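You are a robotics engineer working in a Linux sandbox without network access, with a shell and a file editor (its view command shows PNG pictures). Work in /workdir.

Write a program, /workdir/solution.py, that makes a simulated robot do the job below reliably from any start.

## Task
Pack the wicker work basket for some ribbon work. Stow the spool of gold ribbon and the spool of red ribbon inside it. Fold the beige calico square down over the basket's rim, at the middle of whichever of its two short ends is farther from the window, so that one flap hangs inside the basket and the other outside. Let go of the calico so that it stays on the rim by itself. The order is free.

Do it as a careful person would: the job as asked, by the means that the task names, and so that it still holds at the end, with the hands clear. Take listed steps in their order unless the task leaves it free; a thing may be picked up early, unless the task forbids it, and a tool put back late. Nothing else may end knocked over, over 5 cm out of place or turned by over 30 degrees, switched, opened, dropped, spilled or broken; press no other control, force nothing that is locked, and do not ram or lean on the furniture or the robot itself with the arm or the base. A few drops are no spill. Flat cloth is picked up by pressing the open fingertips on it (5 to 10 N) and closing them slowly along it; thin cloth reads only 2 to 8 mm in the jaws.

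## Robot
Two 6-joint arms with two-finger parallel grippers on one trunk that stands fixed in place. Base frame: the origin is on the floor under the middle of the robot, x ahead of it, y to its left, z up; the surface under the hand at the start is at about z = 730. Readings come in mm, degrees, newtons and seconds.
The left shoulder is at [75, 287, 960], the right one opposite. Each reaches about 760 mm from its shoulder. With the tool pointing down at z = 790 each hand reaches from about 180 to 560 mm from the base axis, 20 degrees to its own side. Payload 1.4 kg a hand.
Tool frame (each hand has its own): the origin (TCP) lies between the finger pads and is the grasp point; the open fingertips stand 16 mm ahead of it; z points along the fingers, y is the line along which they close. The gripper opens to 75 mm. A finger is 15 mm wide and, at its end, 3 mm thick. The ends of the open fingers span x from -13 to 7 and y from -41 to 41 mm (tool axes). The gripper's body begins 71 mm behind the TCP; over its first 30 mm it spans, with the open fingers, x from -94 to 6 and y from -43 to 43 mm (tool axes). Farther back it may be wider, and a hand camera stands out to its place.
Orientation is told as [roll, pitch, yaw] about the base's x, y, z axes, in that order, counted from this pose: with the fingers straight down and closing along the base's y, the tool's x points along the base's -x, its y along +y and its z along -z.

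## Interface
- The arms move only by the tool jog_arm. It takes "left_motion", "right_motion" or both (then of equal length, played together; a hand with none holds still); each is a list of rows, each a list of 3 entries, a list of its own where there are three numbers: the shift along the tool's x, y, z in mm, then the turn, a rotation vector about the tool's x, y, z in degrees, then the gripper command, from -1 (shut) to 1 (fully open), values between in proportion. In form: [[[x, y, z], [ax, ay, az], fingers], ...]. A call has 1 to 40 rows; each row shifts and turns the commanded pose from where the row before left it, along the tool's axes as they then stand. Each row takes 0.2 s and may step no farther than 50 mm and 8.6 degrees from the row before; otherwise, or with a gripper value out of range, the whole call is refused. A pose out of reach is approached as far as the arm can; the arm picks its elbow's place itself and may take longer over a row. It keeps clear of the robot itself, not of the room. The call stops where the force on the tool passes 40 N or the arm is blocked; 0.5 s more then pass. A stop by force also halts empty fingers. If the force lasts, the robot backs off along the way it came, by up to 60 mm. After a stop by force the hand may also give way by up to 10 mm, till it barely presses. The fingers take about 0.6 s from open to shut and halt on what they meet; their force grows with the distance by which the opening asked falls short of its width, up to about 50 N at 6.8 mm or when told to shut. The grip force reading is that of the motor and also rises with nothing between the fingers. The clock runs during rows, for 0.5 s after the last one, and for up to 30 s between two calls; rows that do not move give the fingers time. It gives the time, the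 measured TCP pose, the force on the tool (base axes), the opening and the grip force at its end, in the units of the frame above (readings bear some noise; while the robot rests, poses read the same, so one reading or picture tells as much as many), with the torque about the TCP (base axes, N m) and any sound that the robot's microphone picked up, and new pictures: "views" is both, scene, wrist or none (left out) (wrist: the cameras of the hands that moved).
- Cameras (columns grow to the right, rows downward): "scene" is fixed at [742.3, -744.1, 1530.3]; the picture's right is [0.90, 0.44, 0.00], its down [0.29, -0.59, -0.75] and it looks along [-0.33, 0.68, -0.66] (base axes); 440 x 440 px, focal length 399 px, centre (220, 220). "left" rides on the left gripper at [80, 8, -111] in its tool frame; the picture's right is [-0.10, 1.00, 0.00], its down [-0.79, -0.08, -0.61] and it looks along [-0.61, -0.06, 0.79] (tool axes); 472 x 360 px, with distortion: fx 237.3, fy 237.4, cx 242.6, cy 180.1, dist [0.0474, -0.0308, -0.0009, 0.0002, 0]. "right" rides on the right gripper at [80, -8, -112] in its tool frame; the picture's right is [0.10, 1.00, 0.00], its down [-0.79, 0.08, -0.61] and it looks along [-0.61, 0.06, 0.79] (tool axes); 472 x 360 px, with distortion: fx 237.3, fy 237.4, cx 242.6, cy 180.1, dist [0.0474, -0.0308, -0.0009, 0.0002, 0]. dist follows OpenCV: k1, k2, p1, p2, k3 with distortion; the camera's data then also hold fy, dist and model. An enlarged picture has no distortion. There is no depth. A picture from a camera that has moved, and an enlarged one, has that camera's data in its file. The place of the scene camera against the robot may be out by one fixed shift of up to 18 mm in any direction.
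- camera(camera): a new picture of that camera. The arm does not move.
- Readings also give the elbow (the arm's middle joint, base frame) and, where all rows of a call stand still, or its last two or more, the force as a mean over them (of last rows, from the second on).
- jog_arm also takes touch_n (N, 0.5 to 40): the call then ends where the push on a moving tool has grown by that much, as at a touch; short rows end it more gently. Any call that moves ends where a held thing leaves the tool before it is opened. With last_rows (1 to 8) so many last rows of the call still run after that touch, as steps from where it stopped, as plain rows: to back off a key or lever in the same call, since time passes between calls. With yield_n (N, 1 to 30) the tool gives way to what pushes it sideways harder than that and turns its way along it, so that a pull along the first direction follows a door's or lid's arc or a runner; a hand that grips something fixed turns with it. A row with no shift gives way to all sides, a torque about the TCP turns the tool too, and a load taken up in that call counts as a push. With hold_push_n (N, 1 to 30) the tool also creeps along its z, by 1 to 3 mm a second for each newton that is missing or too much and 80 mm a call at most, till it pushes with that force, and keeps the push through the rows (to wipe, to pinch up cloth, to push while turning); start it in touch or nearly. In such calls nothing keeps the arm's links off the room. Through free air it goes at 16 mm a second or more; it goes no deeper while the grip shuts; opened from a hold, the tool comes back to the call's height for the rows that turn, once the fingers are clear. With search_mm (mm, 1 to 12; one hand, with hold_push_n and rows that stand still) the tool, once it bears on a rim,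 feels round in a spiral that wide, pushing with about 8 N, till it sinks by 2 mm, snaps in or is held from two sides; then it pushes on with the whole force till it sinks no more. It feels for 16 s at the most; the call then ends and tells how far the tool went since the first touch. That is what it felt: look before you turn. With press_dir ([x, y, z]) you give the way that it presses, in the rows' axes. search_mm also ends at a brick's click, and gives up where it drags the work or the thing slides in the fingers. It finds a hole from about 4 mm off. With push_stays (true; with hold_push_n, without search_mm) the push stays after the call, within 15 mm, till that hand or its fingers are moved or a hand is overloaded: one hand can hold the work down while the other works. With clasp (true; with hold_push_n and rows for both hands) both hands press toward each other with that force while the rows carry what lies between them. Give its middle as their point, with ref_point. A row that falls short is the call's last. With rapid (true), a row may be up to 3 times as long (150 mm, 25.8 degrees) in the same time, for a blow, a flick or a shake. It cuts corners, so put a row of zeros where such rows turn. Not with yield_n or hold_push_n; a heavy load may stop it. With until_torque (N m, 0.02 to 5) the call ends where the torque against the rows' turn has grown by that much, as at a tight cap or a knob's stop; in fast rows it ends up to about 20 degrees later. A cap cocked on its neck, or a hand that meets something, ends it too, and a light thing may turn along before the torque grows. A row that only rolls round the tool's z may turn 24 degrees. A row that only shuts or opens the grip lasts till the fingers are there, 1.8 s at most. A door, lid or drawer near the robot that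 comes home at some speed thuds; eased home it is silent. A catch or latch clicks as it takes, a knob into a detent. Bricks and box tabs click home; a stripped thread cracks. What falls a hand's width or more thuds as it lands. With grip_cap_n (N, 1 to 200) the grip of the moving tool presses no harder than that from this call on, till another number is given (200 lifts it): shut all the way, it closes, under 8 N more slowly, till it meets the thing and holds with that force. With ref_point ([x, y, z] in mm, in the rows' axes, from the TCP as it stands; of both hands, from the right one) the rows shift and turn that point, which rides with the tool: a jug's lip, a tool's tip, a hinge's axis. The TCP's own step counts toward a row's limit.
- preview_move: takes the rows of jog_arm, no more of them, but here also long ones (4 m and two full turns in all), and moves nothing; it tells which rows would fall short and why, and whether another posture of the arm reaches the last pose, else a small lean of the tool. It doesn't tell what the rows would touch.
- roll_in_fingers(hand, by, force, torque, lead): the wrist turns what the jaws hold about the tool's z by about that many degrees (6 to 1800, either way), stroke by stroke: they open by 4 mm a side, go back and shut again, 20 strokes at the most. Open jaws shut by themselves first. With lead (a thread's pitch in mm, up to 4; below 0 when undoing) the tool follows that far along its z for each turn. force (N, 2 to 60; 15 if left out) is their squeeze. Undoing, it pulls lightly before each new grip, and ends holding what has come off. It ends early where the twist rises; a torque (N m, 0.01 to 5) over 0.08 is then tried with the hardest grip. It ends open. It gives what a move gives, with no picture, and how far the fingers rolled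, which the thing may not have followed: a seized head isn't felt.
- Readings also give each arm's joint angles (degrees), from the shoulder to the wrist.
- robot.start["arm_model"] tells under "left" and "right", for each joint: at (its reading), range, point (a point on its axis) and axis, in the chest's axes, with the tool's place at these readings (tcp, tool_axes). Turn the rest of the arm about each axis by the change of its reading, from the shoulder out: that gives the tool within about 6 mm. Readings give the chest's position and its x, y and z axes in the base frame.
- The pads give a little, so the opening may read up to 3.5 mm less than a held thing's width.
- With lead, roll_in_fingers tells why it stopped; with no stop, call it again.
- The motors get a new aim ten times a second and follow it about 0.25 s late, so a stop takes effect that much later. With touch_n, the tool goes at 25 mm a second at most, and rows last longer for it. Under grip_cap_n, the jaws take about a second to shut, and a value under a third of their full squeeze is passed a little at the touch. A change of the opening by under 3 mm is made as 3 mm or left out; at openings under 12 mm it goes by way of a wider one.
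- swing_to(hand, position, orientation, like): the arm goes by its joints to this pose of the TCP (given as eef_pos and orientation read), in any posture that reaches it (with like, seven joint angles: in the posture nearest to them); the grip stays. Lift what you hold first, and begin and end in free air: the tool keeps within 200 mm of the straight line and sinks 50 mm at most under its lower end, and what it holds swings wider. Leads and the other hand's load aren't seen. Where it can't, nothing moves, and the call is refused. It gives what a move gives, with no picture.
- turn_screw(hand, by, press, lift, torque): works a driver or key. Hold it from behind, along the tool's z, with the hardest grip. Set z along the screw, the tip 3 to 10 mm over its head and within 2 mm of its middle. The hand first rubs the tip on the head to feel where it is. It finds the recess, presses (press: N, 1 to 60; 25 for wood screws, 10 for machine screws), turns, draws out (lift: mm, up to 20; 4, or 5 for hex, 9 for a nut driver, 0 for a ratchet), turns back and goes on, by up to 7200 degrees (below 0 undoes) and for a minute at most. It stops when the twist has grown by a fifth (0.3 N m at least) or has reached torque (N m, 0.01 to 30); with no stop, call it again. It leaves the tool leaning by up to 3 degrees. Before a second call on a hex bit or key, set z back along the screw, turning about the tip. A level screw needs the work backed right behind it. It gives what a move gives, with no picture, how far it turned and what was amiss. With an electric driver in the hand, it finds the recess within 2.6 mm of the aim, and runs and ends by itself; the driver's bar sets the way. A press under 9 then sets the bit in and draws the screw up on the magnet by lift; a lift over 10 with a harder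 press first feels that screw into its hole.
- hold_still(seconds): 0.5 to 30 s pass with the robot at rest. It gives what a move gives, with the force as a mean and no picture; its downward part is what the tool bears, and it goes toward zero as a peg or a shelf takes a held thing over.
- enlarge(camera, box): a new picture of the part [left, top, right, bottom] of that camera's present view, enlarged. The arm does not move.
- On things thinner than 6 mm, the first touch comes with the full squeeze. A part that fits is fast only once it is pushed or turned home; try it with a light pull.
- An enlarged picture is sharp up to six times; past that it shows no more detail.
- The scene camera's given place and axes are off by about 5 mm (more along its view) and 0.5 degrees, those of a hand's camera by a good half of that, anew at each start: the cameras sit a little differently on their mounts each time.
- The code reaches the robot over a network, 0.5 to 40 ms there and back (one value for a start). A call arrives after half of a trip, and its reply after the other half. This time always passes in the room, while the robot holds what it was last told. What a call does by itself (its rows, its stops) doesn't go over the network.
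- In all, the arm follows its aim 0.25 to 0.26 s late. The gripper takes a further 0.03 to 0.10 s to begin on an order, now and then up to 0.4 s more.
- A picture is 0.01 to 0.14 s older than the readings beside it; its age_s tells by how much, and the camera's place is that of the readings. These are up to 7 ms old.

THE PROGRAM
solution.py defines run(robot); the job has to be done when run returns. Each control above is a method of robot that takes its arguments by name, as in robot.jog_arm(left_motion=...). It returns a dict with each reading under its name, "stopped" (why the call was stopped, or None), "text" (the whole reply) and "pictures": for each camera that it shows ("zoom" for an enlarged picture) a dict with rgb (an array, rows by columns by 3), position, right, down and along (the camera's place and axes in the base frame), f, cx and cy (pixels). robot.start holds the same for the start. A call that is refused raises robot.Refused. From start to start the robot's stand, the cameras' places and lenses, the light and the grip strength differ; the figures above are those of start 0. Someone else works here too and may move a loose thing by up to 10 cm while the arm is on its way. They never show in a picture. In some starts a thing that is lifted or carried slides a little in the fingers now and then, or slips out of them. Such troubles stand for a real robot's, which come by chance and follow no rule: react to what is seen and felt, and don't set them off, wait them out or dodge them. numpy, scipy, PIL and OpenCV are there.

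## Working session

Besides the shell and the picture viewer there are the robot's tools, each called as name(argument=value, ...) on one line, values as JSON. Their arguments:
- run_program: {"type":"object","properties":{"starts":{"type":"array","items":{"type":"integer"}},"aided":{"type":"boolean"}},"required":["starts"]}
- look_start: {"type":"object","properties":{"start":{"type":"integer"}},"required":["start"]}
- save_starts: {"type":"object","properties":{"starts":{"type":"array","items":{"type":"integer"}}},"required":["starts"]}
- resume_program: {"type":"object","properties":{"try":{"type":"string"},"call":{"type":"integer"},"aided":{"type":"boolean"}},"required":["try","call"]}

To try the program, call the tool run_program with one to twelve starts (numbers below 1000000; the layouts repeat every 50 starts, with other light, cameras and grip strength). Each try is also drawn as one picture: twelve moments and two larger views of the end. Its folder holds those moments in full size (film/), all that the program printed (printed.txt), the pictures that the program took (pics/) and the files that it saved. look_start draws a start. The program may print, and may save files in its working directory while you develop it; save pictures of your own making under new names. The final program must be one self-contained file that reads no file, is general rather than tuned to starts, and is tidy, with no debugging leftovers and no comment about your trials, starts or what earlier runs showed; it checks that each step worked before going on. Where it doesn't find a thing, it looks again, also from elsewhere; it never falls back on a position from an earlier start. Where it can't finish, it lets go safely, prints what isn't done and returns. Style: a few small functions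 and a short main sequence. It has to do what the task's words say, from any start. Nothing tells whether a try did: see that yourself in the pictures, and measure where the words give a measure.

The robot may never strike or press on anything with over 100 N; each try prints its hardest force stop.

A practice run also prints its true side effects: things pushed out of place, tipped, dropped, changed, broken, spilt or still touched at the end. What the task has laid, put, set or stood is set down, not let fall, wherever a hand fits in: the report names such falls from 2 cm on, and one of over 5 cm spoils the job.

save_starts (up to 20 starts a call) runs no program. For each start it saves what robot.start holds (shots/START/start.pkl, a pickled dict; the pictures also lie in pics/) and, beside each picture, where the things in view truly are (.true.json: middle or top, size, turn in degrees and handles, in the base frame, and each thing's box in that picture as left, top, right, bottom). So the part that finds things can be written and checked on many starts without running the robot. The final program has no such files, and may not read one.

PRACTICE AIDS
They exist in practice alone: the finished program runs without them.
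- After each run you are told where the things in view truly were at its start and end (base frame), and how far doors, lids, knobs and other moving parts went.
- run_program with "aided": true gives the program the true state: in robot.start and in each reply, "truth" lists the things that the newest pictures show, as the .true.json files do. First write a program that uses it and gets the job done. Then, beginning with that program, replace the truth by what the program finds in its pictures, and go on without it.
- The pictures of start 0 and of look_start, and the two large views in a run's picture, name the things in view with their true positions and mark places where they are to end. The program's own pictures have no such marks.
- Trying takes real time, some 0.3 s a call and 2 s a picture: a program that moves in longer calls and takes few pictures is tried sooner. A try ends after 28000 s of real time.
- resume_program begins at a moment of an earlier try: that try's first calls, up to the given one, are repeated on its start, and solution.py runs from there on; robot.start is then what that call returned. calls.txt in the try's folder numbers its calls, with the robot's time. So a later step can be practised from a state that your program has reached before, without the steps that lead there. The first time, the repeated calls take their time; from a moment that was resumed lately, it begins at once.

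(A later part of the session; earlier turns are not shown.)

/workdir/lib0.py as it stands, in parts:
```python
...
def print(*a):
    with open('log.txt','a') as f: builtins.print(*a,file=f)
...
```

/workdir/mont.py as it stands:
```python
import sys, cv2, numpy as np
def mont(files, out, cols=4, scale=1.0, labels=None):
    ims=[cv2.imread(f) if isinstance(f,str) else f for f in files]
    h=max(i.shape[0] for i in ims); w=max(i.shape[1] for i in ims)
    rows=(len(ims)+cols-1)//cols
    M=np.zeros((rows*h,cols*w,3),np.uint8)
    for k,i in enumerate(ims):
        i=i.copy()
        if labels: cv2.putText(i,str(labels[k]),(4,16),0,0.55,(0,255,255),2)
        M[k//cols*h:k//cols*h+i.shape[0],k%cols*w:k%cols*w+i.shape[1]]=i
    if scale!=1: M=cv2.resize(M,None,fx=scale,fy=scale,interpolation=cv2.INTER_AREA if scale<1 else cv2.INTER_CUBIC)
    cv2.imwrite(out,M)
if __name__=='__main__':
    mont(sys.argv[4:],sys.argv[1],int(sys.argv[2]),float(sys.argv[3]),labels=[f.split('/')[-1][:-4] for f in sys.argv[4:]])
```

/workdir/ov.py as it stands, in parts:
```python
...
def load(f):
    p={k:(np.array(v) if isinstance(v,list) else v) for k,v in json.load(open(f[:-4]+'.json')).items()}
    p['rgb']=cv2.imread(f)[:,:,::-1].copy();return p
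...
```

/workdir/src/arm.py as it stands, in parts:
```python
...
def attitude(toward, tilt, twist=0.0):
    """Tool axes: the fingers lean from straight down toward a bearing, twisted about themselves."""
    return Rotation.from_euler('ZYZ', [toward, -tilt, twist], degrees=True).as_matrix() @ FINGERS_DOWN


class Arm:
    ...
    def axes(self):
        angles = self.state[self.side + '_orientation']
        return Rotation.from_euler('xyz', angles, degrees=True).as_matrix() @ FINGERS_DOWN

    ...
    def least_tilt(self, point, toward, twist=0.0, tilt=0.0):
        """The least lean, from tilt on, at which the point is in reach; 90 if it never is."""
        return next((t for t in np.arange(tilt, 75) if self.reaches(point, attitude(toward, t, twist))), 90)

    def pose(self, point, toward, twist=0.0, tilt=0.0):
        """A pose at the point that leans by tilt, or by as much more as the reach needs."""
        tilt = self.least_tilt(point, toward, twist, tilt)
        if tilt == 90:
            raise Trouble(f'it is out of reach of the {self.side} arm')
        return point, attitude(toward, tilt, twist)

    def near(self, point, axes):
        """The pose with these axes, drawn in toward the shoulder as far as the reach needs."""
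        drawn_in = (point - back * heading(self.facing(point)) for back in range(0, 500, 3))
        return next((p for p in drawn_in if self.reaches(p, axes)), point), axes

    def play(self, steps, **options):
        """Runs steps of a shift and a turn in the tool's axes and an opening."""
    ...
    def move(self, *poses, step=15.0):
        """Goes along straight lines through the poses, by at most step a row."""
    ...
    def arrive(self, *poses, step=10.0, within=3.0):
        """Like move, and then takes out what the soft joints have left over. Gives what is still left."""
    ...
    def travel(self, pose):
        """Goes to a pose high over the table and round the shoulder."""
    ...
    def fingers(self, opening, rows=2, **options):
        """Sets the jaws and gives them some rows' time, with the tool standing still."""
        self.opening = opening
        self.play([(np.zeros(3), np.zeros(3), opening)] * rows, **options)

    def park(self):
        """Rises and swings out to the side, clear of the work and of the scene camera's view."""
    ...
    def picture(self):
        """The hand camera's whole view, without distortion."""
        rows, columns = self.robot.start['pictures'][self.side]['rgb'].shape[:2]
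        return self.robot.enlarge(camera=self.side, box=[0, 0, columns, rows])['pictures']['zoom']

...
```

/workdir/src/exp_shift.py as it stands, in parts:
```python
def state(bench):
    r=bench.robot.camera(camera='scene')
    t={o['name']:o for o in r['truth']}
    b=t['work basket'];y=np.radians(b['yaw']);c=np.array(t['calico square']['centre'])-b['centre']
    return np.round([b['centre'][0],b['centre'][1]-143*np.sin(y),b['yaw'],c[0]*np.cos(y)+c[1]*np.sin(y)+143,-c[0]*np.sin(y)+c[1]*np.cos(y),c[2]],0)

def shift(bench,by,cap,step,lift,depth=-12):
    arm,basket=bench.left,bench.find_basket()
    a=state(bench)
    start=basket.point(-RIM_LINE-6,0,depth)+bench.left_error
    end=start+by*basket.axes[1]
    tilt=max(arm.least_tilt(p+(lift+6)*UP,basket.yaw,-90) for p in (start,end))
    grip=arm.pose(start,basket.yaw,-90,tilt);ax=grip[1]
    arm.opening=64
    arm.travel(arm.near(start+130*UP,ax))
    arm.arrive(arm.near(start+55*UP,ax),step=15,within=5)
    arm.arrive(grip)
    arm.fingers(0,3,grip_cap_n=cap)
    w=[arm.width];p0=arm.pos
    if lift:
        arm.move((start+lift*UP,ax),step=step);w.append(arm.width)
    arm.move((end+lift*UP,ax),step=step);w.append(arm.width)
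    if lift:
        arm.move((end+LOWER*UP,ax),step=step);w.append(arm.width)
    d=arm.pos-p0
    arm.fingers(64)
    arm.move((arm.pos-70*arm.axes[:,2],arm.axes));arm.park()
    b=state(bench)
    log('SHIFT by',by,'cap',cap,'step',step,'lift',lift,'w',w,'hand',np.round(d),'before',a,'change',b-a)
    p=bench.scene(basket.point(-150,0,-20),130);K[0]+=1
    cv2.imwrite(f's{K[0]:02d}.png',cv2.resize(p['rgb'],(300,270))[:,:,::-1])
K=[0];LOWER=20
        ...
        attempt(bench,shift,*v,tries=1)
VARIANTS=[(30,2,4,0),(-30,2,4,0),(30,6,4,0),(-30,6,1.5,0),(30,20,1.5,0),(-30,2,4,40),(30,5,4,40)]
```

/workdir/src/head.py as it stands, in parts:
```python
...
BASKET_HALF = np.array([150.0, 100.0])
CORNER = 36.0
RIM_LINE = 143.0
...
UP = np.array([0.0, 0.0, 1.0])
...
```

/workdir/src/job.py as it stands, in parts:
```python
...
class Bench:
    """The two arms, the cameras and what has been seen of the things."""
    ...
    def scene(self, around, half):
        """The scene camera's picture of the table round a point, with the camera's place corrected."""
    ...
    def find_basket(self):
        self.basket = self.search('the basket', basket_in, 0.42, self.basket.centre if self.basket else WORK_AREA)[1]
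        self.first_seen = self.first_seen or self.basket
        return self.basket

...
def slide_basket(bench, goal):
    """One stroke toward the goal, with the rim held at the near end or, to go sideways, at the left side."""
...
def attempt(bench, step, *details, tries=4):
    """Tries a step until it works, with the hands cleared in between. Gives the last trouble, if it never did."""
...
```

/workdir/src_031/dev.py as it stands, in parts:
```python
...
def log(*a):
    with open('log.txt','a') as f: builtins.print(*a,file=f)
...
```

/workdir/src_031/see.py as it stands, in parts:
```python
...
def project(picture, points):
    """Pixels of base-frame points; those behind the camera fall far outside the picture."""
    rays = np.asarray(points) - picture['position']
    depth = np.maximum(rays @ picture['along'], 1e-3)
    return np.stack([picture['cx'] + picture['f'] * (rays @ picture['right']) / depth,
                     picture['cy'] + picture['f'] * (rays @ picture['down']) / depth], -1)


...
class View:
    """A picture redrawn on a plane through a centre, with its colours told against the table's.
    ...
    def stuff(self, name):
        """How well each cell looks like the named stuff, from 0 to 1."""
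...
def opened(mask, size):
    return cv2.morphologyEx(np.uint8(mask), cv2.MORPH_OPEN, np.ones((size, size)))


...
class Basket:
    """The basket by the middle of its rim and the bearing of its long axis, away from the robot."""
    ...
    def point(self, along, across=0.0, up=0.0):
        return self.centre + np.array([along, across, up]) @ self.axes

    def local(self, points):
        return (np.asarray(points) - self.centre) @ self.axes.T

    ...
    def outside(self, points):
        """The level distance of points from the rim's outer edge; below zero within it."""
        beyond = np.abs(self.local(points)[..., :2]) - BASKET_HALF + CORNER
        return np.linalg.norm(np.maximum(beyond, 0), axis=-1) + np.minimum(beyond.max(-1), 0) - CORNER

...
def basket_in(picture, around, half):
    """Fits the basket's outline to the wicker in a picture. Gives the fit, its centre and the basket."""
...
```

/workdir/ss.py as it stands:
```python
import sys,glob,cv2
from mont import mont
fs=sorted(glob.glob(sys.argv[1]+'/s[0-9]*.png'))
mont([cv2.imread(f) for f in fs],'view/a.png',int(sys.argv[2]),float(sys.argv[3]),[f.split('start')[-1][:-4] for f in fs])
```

View /workdir/runs/037_start60/film.png

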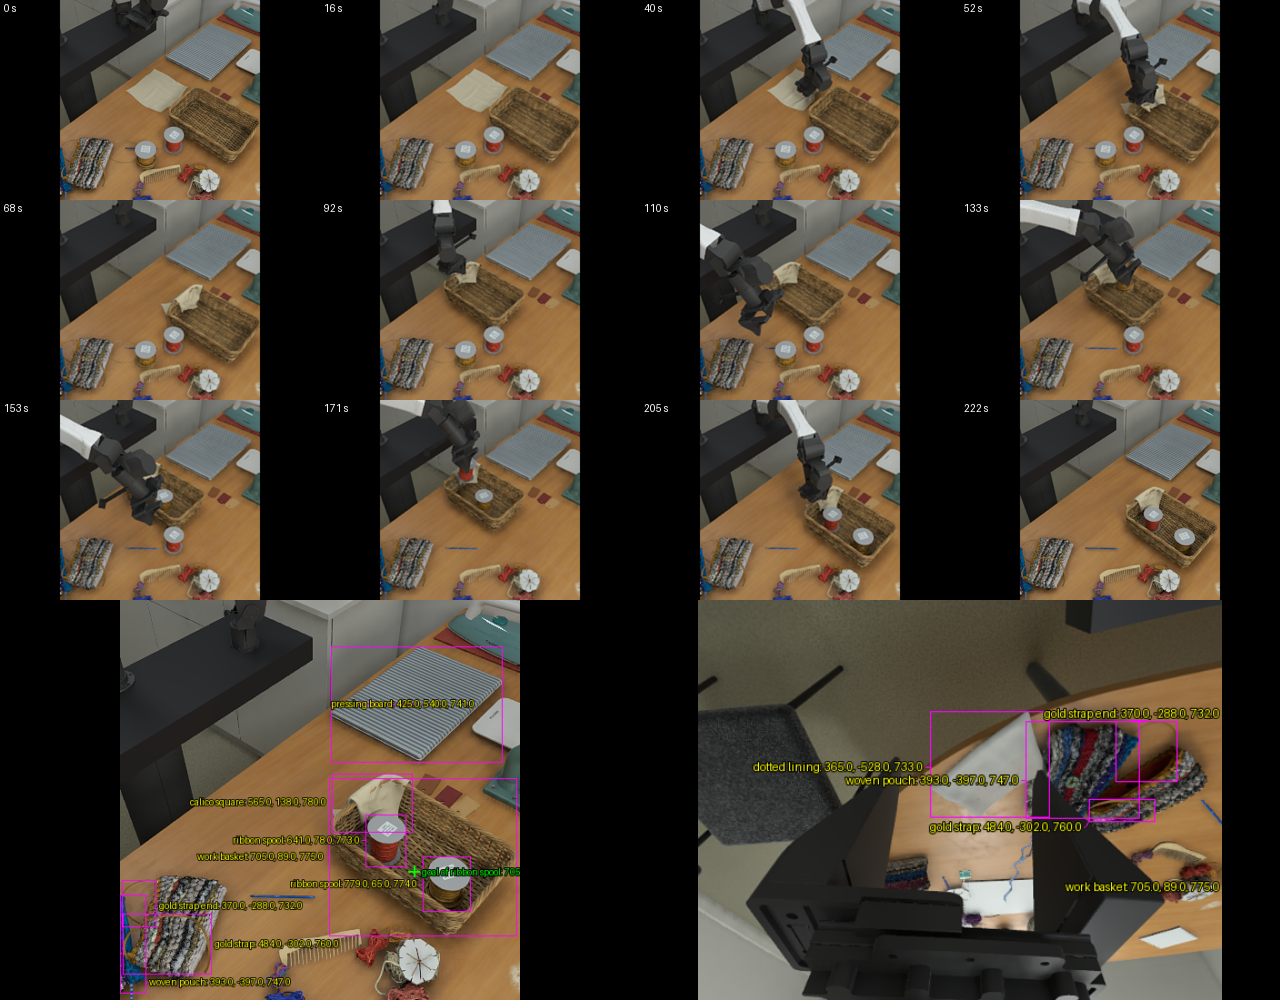

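```bash
cd /workdir; ls runs/037_start60 | grep -v pkl; ls runs/037_start60/film
```

```text
calls.txt
film
film.png
log.txt
pics
printed.txt
solution.py
00_0s.png
01_16s.png
02_40s.png
03_52s.png
04_68s.png
05_92s.png
06_110s.png
07_133s.png
08_153s.png
09_171s.png
10_205s.png
11_222s.png
```

```bash
cd /workdir; python3 - <<'EOF'
s=open('src/exp_shift.py').read()
i=s.index('def shift');j=s.index('    b=state(bench)')
s=s[:i]+'''def shift(bench,by,push,opening,skew):
    arm,basket=bench.left,bench.find_basket()
    a=state(bench)
    tips=basket.point(-RIM_LINE-3,0,0)+bench.left_error
    tilt=max(arm.least_tilt(tips+s*by*basket.axes[1]+35*UP-[10,0,0],basket.yaw,skew) for s in (-.5,.5))
    ax=attitude(basket.yaw,tilt,skew)
    start=tips-ax@[-3,0,16]
    arm.opening=opening
    arm.travel(arm.near(start+130*UP,ax))
    arm.arrive(arm.near(start-55*ax[:,2],ax),step=15,within=5)
    arm.arrive((start-10*ax[:,2],ax))
    p0=arm.pos
    arm.fingers(opening,6,hold_push_n=push)
    p1=arm.pos
    p=bench.scene(basket.point(-150,0,-20),130);K[0]+=1
    cv2.imwrite(f's{K[0]:02d}.png',cv2.resize(p['rgb'],(300,270))[:,:,::-1])
    n=int(abs(by)/4)+1
    arm.play([(arm.axes.T@basket.axes[1]*by/n,np.zeros(3),opening)]*n,hold_push_n=push)
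    p2=arm.pos
    arm.move((arm.pos-70*arm.axes[:,2],arm.axes));arm.park()
    b=state(bench)
    log('SHIFT by',by,'push',push,'op',opening,'skew',skew,'tilt',tilt,'sank',np.round(p1-p0),'hand',np.round(p2-p1),'before',a,'change',b-a)
    p=bench.scene(basket.point(-150,0,-20),130);K[0]+=1
    cv2.imwrite(f's{K[0]:02d}.png',cv2.resize(p['rgb'],(300,270))[:,:,::-1])
'''+s[s.index('K=[0]'):s.index('VARIANTS=[')]+'VARIANTS=[(30,3,56,0),(-30,3,56,0),(-30,6,56,20),(30,6,56,20)]\n'
open('src/exp_press.py','w').write(s)
EOF
python3 mk.py src/head.py src/arm.py src/see.py src/job.py src/exp_press.py src/dev.py
```

```text
(no output)
```

run_program(starts=[60,62,67], aided=true)

```text
start 60: the program ran to its end; ended at 143 s after 121 calls; force stops 0; side effects: none; picture: runs/042_start60/film.png
truly, at the start (base frame, mm): ribbon spool middle [606.0, -143.0, 765.0], turned 32.0 degrees; work basket middle [705.0, 110.0, 775.0], turned 0.0 degrees; ribbon spool middle [640.0, -35.0, 765.0], turned -90.0 degrees; calico square middle [410.0, 151.0, 731.0], its own corners [[304.0, 251.0, 731.0], [306.0, 57.0, 732.0], [503.0, 58.0, 733.0], [501.0, 251.0, 732.0]], 100% lying open; woven pouch middle [393.0, -397.0, 747.0]; dotted lining middle [365.0, -528.0, 733.0], its own corners [[267.0, -462.0, 733.0], [368.0, -640.0, 734.0], [453.0, -571.0, 736.0], [373.0, -439.0, 746.0]], 100% lying open; gold strap end middle [370.0, -288.0, 732.0]; gold strap middle [484.0, -302.0, 760.0]; woven pouch middle [465.0, -276.0, 748.0]; flowered ribbon end middle [551.0, -468.0, 734.0]; leather tag middle [605.0, 294.0, 731.0], turned -82.0 degrees; flowered ribbon middle [614.0, -483.0, 734.0]
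truly, at the end (base frame, mm): ribbon spool middle [606.0, -143.0, 765.0], turned 32.0 degrees; work basket middle [695.0, 109.0, 775.0], turned -2.0 degrees; ribbon spool middle [640.0, -35.0, 765.0], turned -90.0 degrees; calico square middle [552.0, 138.0, 781.0], its own corners [[554.0, 251.0, 738.0], [495.0, 66.0, 732.0], [553.0, 157.0, 821.0], [588.0, 186.0, 738.0]], 25% lying open; dotted lining middle [365.0, -528.0, 733.0], its own corners [[267.0, -462.0, 733.0], [368.0, -640.0, 734.0], [453.0, -571.0, 736.0], [373.0, -439.0, 746.0]], 100% lying open; pressing board middle [425.0, 540.0, 741.0], turned -90.0 degrees; woven pouch middle [393.0, -397.0, 747.0]; gold strap end middle [370.0, -288.0, 732.0]

start 62: the program ran to its end; ended at 141 s after 117 calls; force stops 0; side effects: none; picture: runs/042_start62/film.png
truly, at the start (base frame, mm): ribbon spool middle [606.0, -193.0, 765.0], turned 32.0 degrees; work basket middle [705.0, 60.0, 775.0], turned 0.0 degrees; ribbon spool middle [640.0, -85.0, 765.0], turned -90.0 degrees; calico square middle [410.0, 101.0, 731.0], its own corners [[304.0, 201.0, 731.0], [306.0, 7.0, 732.0], [503.0, 8.0, 733.0], [501.0, 201.0, 732.0]], 100% lying open; woven pouch middle [393.0, -447.0, 747.0]; dotted lining middle [365.0, -578.0, 733.0], its own corners [[267.0, -512.0, 733.0], [368.0, -690.0, 734.0], [453.0, -621.0, 736.0], [373.0, -489.0, 746.0]], 100% lying open; gold strap end middle [370.0, -338.0, 732.0]; gold strap middle [484.0, -352.0, 760.0]; woven pouch middle [465.0, -326.0, 748.0]; flowered ribbon end middle [551.0, -517.0, 734.0]
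truly, at the end (base frame, mm): ribbon spool middle [606.0, -193.0, 765.0], turned 32.0 degrees; work basket middle [760.0, 54.0, 775.0], turned -1.0 degrees; ribbon spool middle [640.0, -85.0, 765.0], turned -90.0 degrees; calico square middle [619.0, 79.0, 781.0], its own corners [[616.0, 109.0, 730.0], [583.0, 19.0, 732.0], [633.0, -17.0, 766.0], [646.0, 121.0, 738.0]], 25% lying open; dotted lining middle [365.0, -578.0, 733.0], its own corners [[267.0, -512.0, 733.0], [368.0, -690.0, 734.0], [453.0, -621.0, 736.0], [373.0, -489.0, 746.0]], 100% lying open; woven pouch middle [393.0, -447.0, 747.0]; pressing board middle [425.0, 490.0, 741.0], turned -90.0 degrees; gold strap end middle [370.0, -338.0, 732.0]; gold strap middle [484.0, -352.0, 760.0]; woven pouch middle [465.0, -326.0, 748.0]

start 67: the program ran to its end; ended at 140 s after 116 calls; force stops 0; side effects: none; picture: runs/042_start67/film.png
truly, at the start (base frame, mm): ribbon spool middle [556.0, -93.0, 765.0], turned 32.0 degrees; work basket middle [655.0, 160.0, 775.0], turned 0.0 degrees; ribbon spool middle [590.0, 15.0, 765.0], turned -90.0 degrees; calico square middle [360.0, 201.0, 731.0], its own corners [[254.0, 301.0, 731.0], [256.0, 107.0, 732.0], [453.0, 108.0, 733.0], [451.0, 301.0, 732.0]], 100% lying open; dotted lining middle [315.0, -478.0, 733.0], its own corners [[217.0, -412.0, 733.0], [318.0, -590.0, 734.0], [403.0, -521.0, 736.0], [323.0, -389.0, 746.0]], 100% lying open; woven pouch middle [343.0, -347.0, 747.0]; gold strap end middle [320.0, -238.0, 732.0]; gold strap middle [434.0, -252.0, 760.0]; flowered ribbon end middle [501.0, -417.0, 734.0]; woven pouch middle [415.0, -226.0, 748.0]; flowered ribbon middle [564.0, -433.0, 734.0]; leather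 tag middle [555.0, 344.0, 731.0], turned -82.0 degrees; crochet hook middle [510.0, -66.0, 732.0], turned -90.0 degrees; gold ribbon middle [477.0, -108.0, 731.0]
truly, at the end (base frame, mm): ribbon spool middle [556.0, -93.0, 765.0], turned 32.0 degrees; work basket middle [646.0, 161.0, 775.0], turned 0.0 degrees; ribbon spool middle [590.0, 15.0, 765.0], turned -90.0 degrees; calico square middle [508.0, 147.0, 779.0], its own corners [[461.0, 223.0, 731.0], [504.0, 59.0, 731.0], [549.0, 83.0, 741.0], [536.0, 238.0, 753.0]], 27% lying open; dotted lining middle [315.0, -478.0, 733.0], its own corners [[217.0, -412.0, 733.0], [318.0, -590.0, 734.0], [403.0, -521.0, 736.0], [323.0, -389.0, 746.0]], 100% lying open; pressing board middle [375.0, 590.0, 741.0], turned -90.0 degrees; woven pouch middle [343.0, -347.0, 747.0]; sponge middle [-110.0, 790.0, 816.0]; flowered ribbon end middle [501.0, -417.0, 734.0]; gold strap end middle [320.0, -238.0, 732.0]
```

```bash
cd /workdir; grep -h 'SHIFT\|TROUBLE' runs/042_*/log.txt; python3 ss.py 'runs/042_*' 8 0.62
```

```text
SHIFT by 30 push 3 op 56 skew 0 tilt 22.0 sank [-0. -0.  0.] hand [ 4. 14.  1.] before [705. 110.   0.  -3.  21.   7.] change [ 0.  0.  0.  2. 13.  0.]
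SHIFT by -30 push 3 op 56 skew 0 tilt 22.0 sank [ 0.  0. -0.] hand [  0. -16.   0.] before [705. 110.   0.  -1.  34.   7.] change [  1.   0.   0.  -2. -10.  -1.]
SHIFT by -30 push 6 op 56 skew 20 tilt 20.0 sank [-1.  0. -1.] hand [  4. -11.  -2.] before [706. 110.   0.  -3.  24.   6.] change [-12.  -4.   0.   2. -10.   2.]
SHIFT by 30 push 6 op 56 skew 20 tilt 18.0 sank [ 0. -0. -1.] hand [ 4. 12.  0.] before [694. 106.   0.  -1.  14.   8.] change [ 1.  8. -2.  0. 10. -2.]
SHIFT by 30 push 3 op 56 skew 0 tilt 31.0 sank [ 7. -1. -0.] hand [11. 18.  1.] before [705.  60.   0.   5.   3.   7.] change [11.  3. -1.  0. 17.  0.]
SHIFT by -30 push 3 op 56 skew 0 tilt 33.0 sank [ 16.  -0. -10.] hand [ 14. -25. -23.] before [716.  63.  -1.   5.  20.   7.] change [-8. -2.  1. -2. -3.  1.]
SHIFT by -30 push 6 op 56 skew 20 tilt 28.0 sank [ 3. -0. -1.] hand [ 13. -19.  -1.] before [708.  61.   0.   3.  17.   8.] change [18. -8.  1. -2. -5. -1.]
SHIFT by 30 push 6 op 56 skew 20 tilt 34.0 sank [13. -2.  0.] hand [16. 26. -7.] before [726.  53.   1.   1.  12.   7.] change [34.  3. -2.  1. 11. -1.]
SHIFT by 30 push 3 op 56 skew 0 tilt 9.0 sank [ 8. -1. -3.] hand [  5.  29. -23.] before [655. 160.   0.  12.  -4.   7.] change [-4. -1.  1. -3.  4. -1.]
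SHIFT by -30 push 3 op 56 skew 0 tilt 8.0 sank [ 6. -3. -6.] hand [  6. -26. -26.] before [651. 159.   1.   9.   0.   6.] change [ -5.   2.  -1.  -3. -13.  -2.]
SHIFT by -30 push 6 op 56 skew 20 tilt 4.0 sank [  4.  -2. -11.] hand [ -1. -18.  -1.] before [646. 161.   0.   6. -13.   4.] change [  0.   0.   0.   1. -13.   0.]
SHIFT by 30 push 6 op 56 skew 20 tilt 4.0 sank [ 6. -1. -6.] hand [-1. 17.  0.] before [646. 161.   0.   7. -26.   4.] change [ 0.  0.  0. -2. 12.  0.]
```

View /workdir/view/a.png

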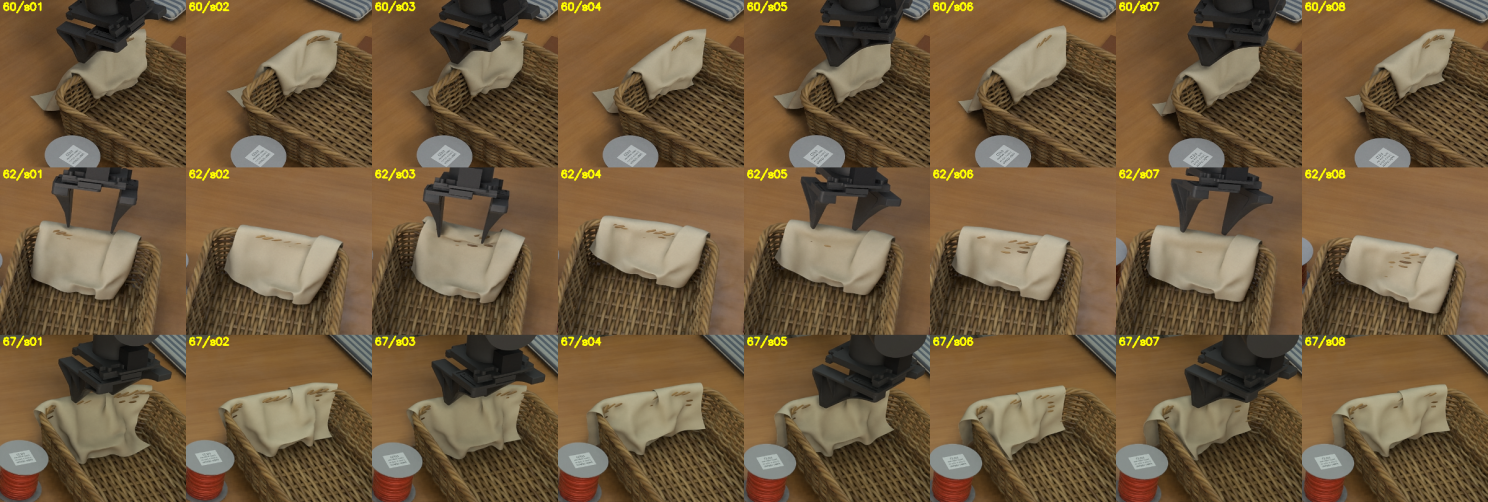

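```bash
cd /workdir
cat > off_data.py <<'EOF'
import sys,glob,pickle,numpy as np
exec(open('src/head.py').read()+open('src/arm.py').read()+open('src/see.py').read())
D=[]
for d in sorted(glob.glob('runs/029_*')+glob.glob('runs/03[0-7]_*')+glob.glob('runs/04[0-2]_*')):
    fs=sorted(glob.glob(d+'/p*.pkl'));last=None;prev=None
    for f in fs:
        p=pickle.load(open(f,'rb'))
        ok=p['cam']=='scene' and 'find_basket' in p['tag']
        if ok and prev:
            t={o['name']:o for o in p.get('truth') or []}
            if 'calico square' in t and 'work basket' in t:
                b=t['work basket'];c=np.array(t['calico square']['centre'])-b['centre'];y=np.radians(b['yaw'])
                side=-c[0]*np.sin(y)+c[1]*np.cos(y);key=(b['centre'][0],b['centre'][1],round(side))
                if c[2]>-20 and (last is None or np.abs(np.subtract(key,last)).sum()>9):
                    fit,_,bas=basket_in(p['pic'],np.array(b['centre']),260)
                    D.append((f,p['pic'],bas.centre,bas.yaw,side,b));last=key
            ok=False
        prev=ok
pickle.dump(D,open('/tmp/off.pkl','wb'));print(len(D))
EOF
time python3 off_data.py
```

```text
179
real	0m19.390s
user	0m15.370s
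sys	0m3.185s
```

```bash
cd /workdir; cat > off.py <<'EOF'
import sys,glob,pickle,numpy as np
exec(open('src/head.py').read()+open('src/arm.py').read()+open('src/see.py').read())
from mont import mont
D=pickle.load(open('/tmp/off.pkl','rb'))
def rim_points(basket,s,inset):
    straight=BASKET_HALF[1]-CORNER;r=CORNER-7
    a=np.clip((np.abs(s)-straight)/r,0,np.pi/2)
    along=-(BASKET_HALF[0]-CORNER)-(CORNER-inset)*np.cos(a)+np.maximum(np.abs(s)-straight-r*np.pi/2,0)
    across=np.sign(s)*(np.minimum(np.abs(s),straight)+(CORNER-inset)*np.sin(a))
    return basket.centre+np.c_[along,across,0*s]@basket.axes
def meas(pic,basket,mode):
    view=View(pic,basket.point(-RIM_LINE),150)
    cl=view.stuff('cloth')
    if mode==0:
        near=(np.abs(basket.outside(view.points)+7)<7)&(basket.local(view.points)[...,0]<-80)
        w=cl*near
        return np.sum(w*basket.local(view.points)[...,1])/(w.sum()+1),w.sum()/near.sum(),view,cl*(0.5+0.5*near)
    if mode==1:
        near=(np.abs(basket.outside(view.points)+7)<7)&(basket.local(view.points)[...,0]<-80)
        a=basket.local(view.points)[...,1][(opened(cl>0.5,3)>0)&near]
        return (np.percentile(a,[2,98]).mean() if len(a) else 0),len(a)/near.sum(),view,cl*(0.5+0.5*near)
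if __name__=='__main__':
  for mode in (0,1):
    E=[];ims=[];L=[]
    for f,pic,c,yaw,side,b in D:
        o,sh,view,cl=meas(pic,Basket(c,yaw),mode)
        E.append((o,side,sh))
        if mode==1 and (abs(o-side)>17 or sh<0.3) and len(ims)<48:
            px=np.float32(project(pic,view.points));rgb=cv2.remap(pic['rgb'],px,None,cv2.INTER_LINEAR)[:,:,::-1]
            ims+= [rgb,np.uint8(np.dstack([cl*255]*3))];L+=[f[5:-9],f'{o:.0f} {side:.0f} {sh:.2f}']
    E=np.array(E);e=E[:,0]-E[:,1]
    print(mode,'err mean',e.mean().round(1),'sd',e.std().round(1),'pct',np.percentile(e,[0,5,50,95,100]).round(),'slope',np.polyfit(E[:,1],E[:,0],1).round(2),'share',np.percentile(E[:,2],[0,5,50,100]).round(2))
  mont(ims,'view/a.png',8,1.1,L)
EOF
python3 off.py
```

```text
0 err mean 0.5 sd 11.9 pct [-30. -19.   1.  19.  39.] slope [0.84 1.37] share [0.12 0.19 0.35 0.59]
1 err mean -1.5 sd 13.9 pct [-35. -22.  -1.  22.  40.] slope [ 1.03 -1.62] share [0.1  0.16 0.33 0.57]
```

View /workdir/view/a.png

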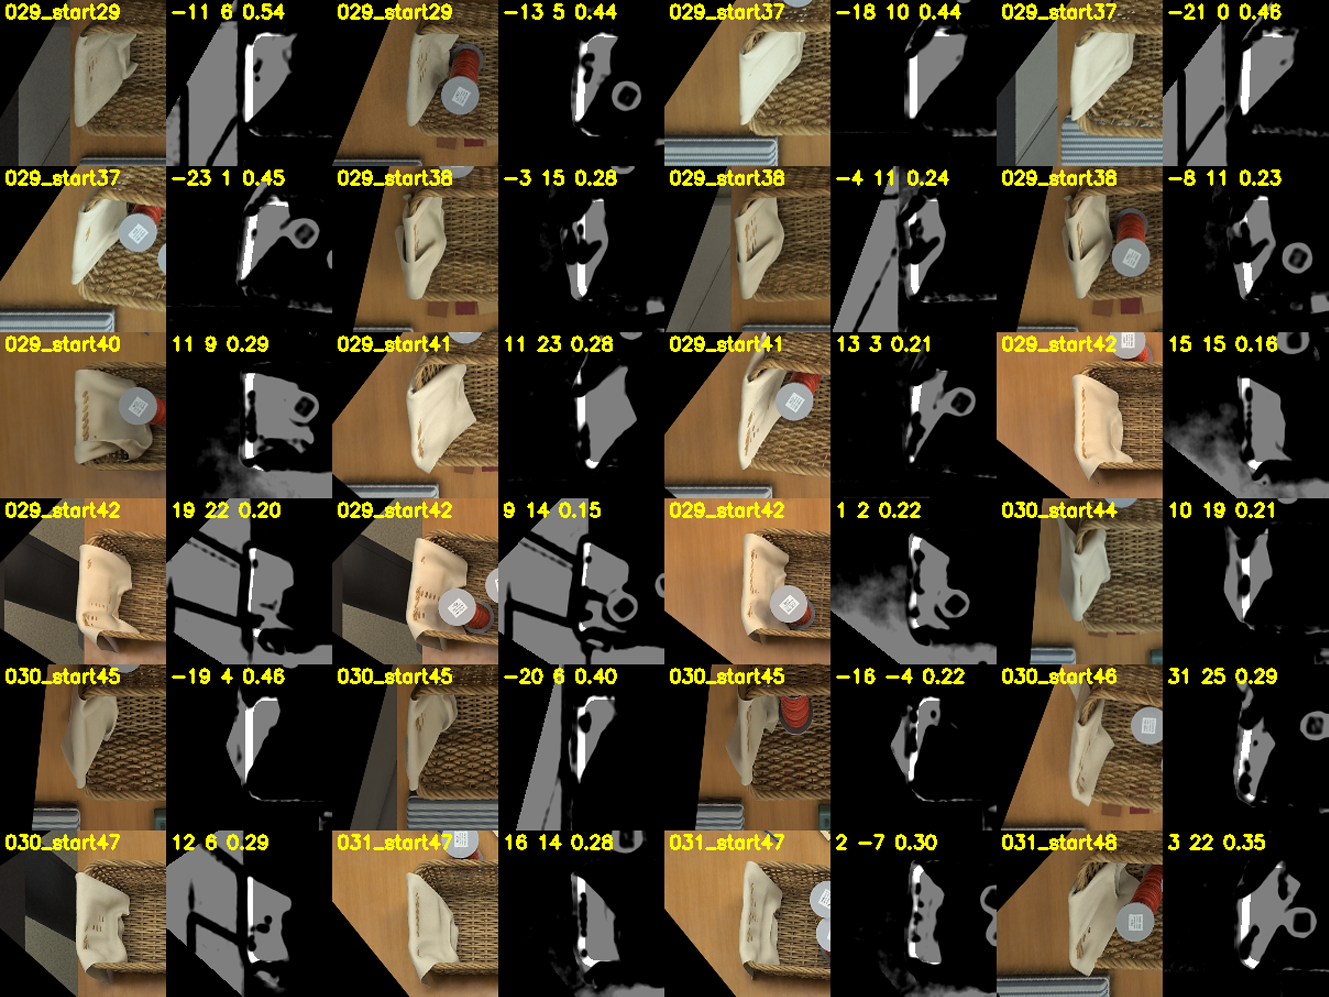

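```bash
cd /workdir; cat > src/exp_centre.py <<'EOF'

def state(bench):
    r=bench.robot.camera(camera='scene')
    t={o['name']:o for o in r['truth']}
    b=t['work basket'];y=np.radians(b['yaw']);c=np.array(t['calico square']['centre'])-b['centre']
    return np.round([b['centre'][0],b['centre'][1]-143*np.sin(y),b['yaw'],c[0]*np.cos(y)+c[1]*np.sin(y)+143,-c[0]*np.sin(y)+c[1]*np.cos(y),c[2]],0)

K=[0]
def rim_look(bench,shift=0):
    arm,basket=bench.left,bench.find_basket()
    a=state(bench)
    rim=basket.point(-RIM_LINE-3)+bench.left_error
    tilt=arm.least_tilt(rim+30*UP,basket.yaw,20)
    ax=attitude(basket.yaw,tilt)
    arm.travel(arm.near(basket.point(-130)+bench.left_error-130*ax[:,2],ax))
    K[0]+=1
    pickle.dump((arm.picture(),basket.centre,basket.yaw,bench.left_error,a),open(f'r{K[0]:02d}.pkl','wb'))
    if shift:
        off=a[4] if abs(a[4])>15 else -25*np.sign(a[4]+.1)
        by=-(1.2*off+15*np.sign(off))
        ax=attitude(basket.yaw,tilt,20)
        start=rim-by/2*basket.axes[1]-ax@[-3,0,16]
        arm.opening=56
        arm.arrive(arm.near(start+55*UP,ax),step=15,within=5)
        arm.arrive(arm.pose(start+12*UP,basket.yaw,20,tilt))
        p0=arm.pos
        down=lambda: [float(v) for v in arm.axes.T@-UP]
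        arm.fingers(56,6,hold_push_n=5,press_dir=down())
        p1=arm.pos
        n=int(abs(by)/4)+1
        arm.play([(arm.axes.T@basket.axes[1]*by/n,np.zeros(3),56)]*n,hold_push_n=5,press_dir=down())
        p2=arm.pos
        arm.move(arm.near(arm.pos+60*UP,arm.axes))
    arm.park()
    if shift:
        log('SHIFT want',-off,'by',round(by),'tilt',tilt,'sank',np.round(p1-p0),'hand',np.round(p2-p1),'before',a,'change',state(bench)-a)

def pull(bench):
    b=bench.find_basket()
    slide_basket(bench,Basket(b.point(455-b.centre[0],20),b.yaw))

def run(robot):
    bench = Bench(robot)
    attempt(bench, survey)
    bench.window=0
    attempt(bench, hang_calico, tries=3)
    attempt(bench, rim_look)
    attempt(bench, pull)
    attempt(bench, rim_look,1,tries=1)
    attempt(bench, rim_look)
    attempt(bench, return_basket)
    attempt(bench, rim_look,1,tries=1)
    attempt(bench, rim_look)
EOF
python3 mk.py src/head.py src/arm.py src/see.py src/job.py src/exp_centre.py src/dev.py
```

```text
(no output)
```

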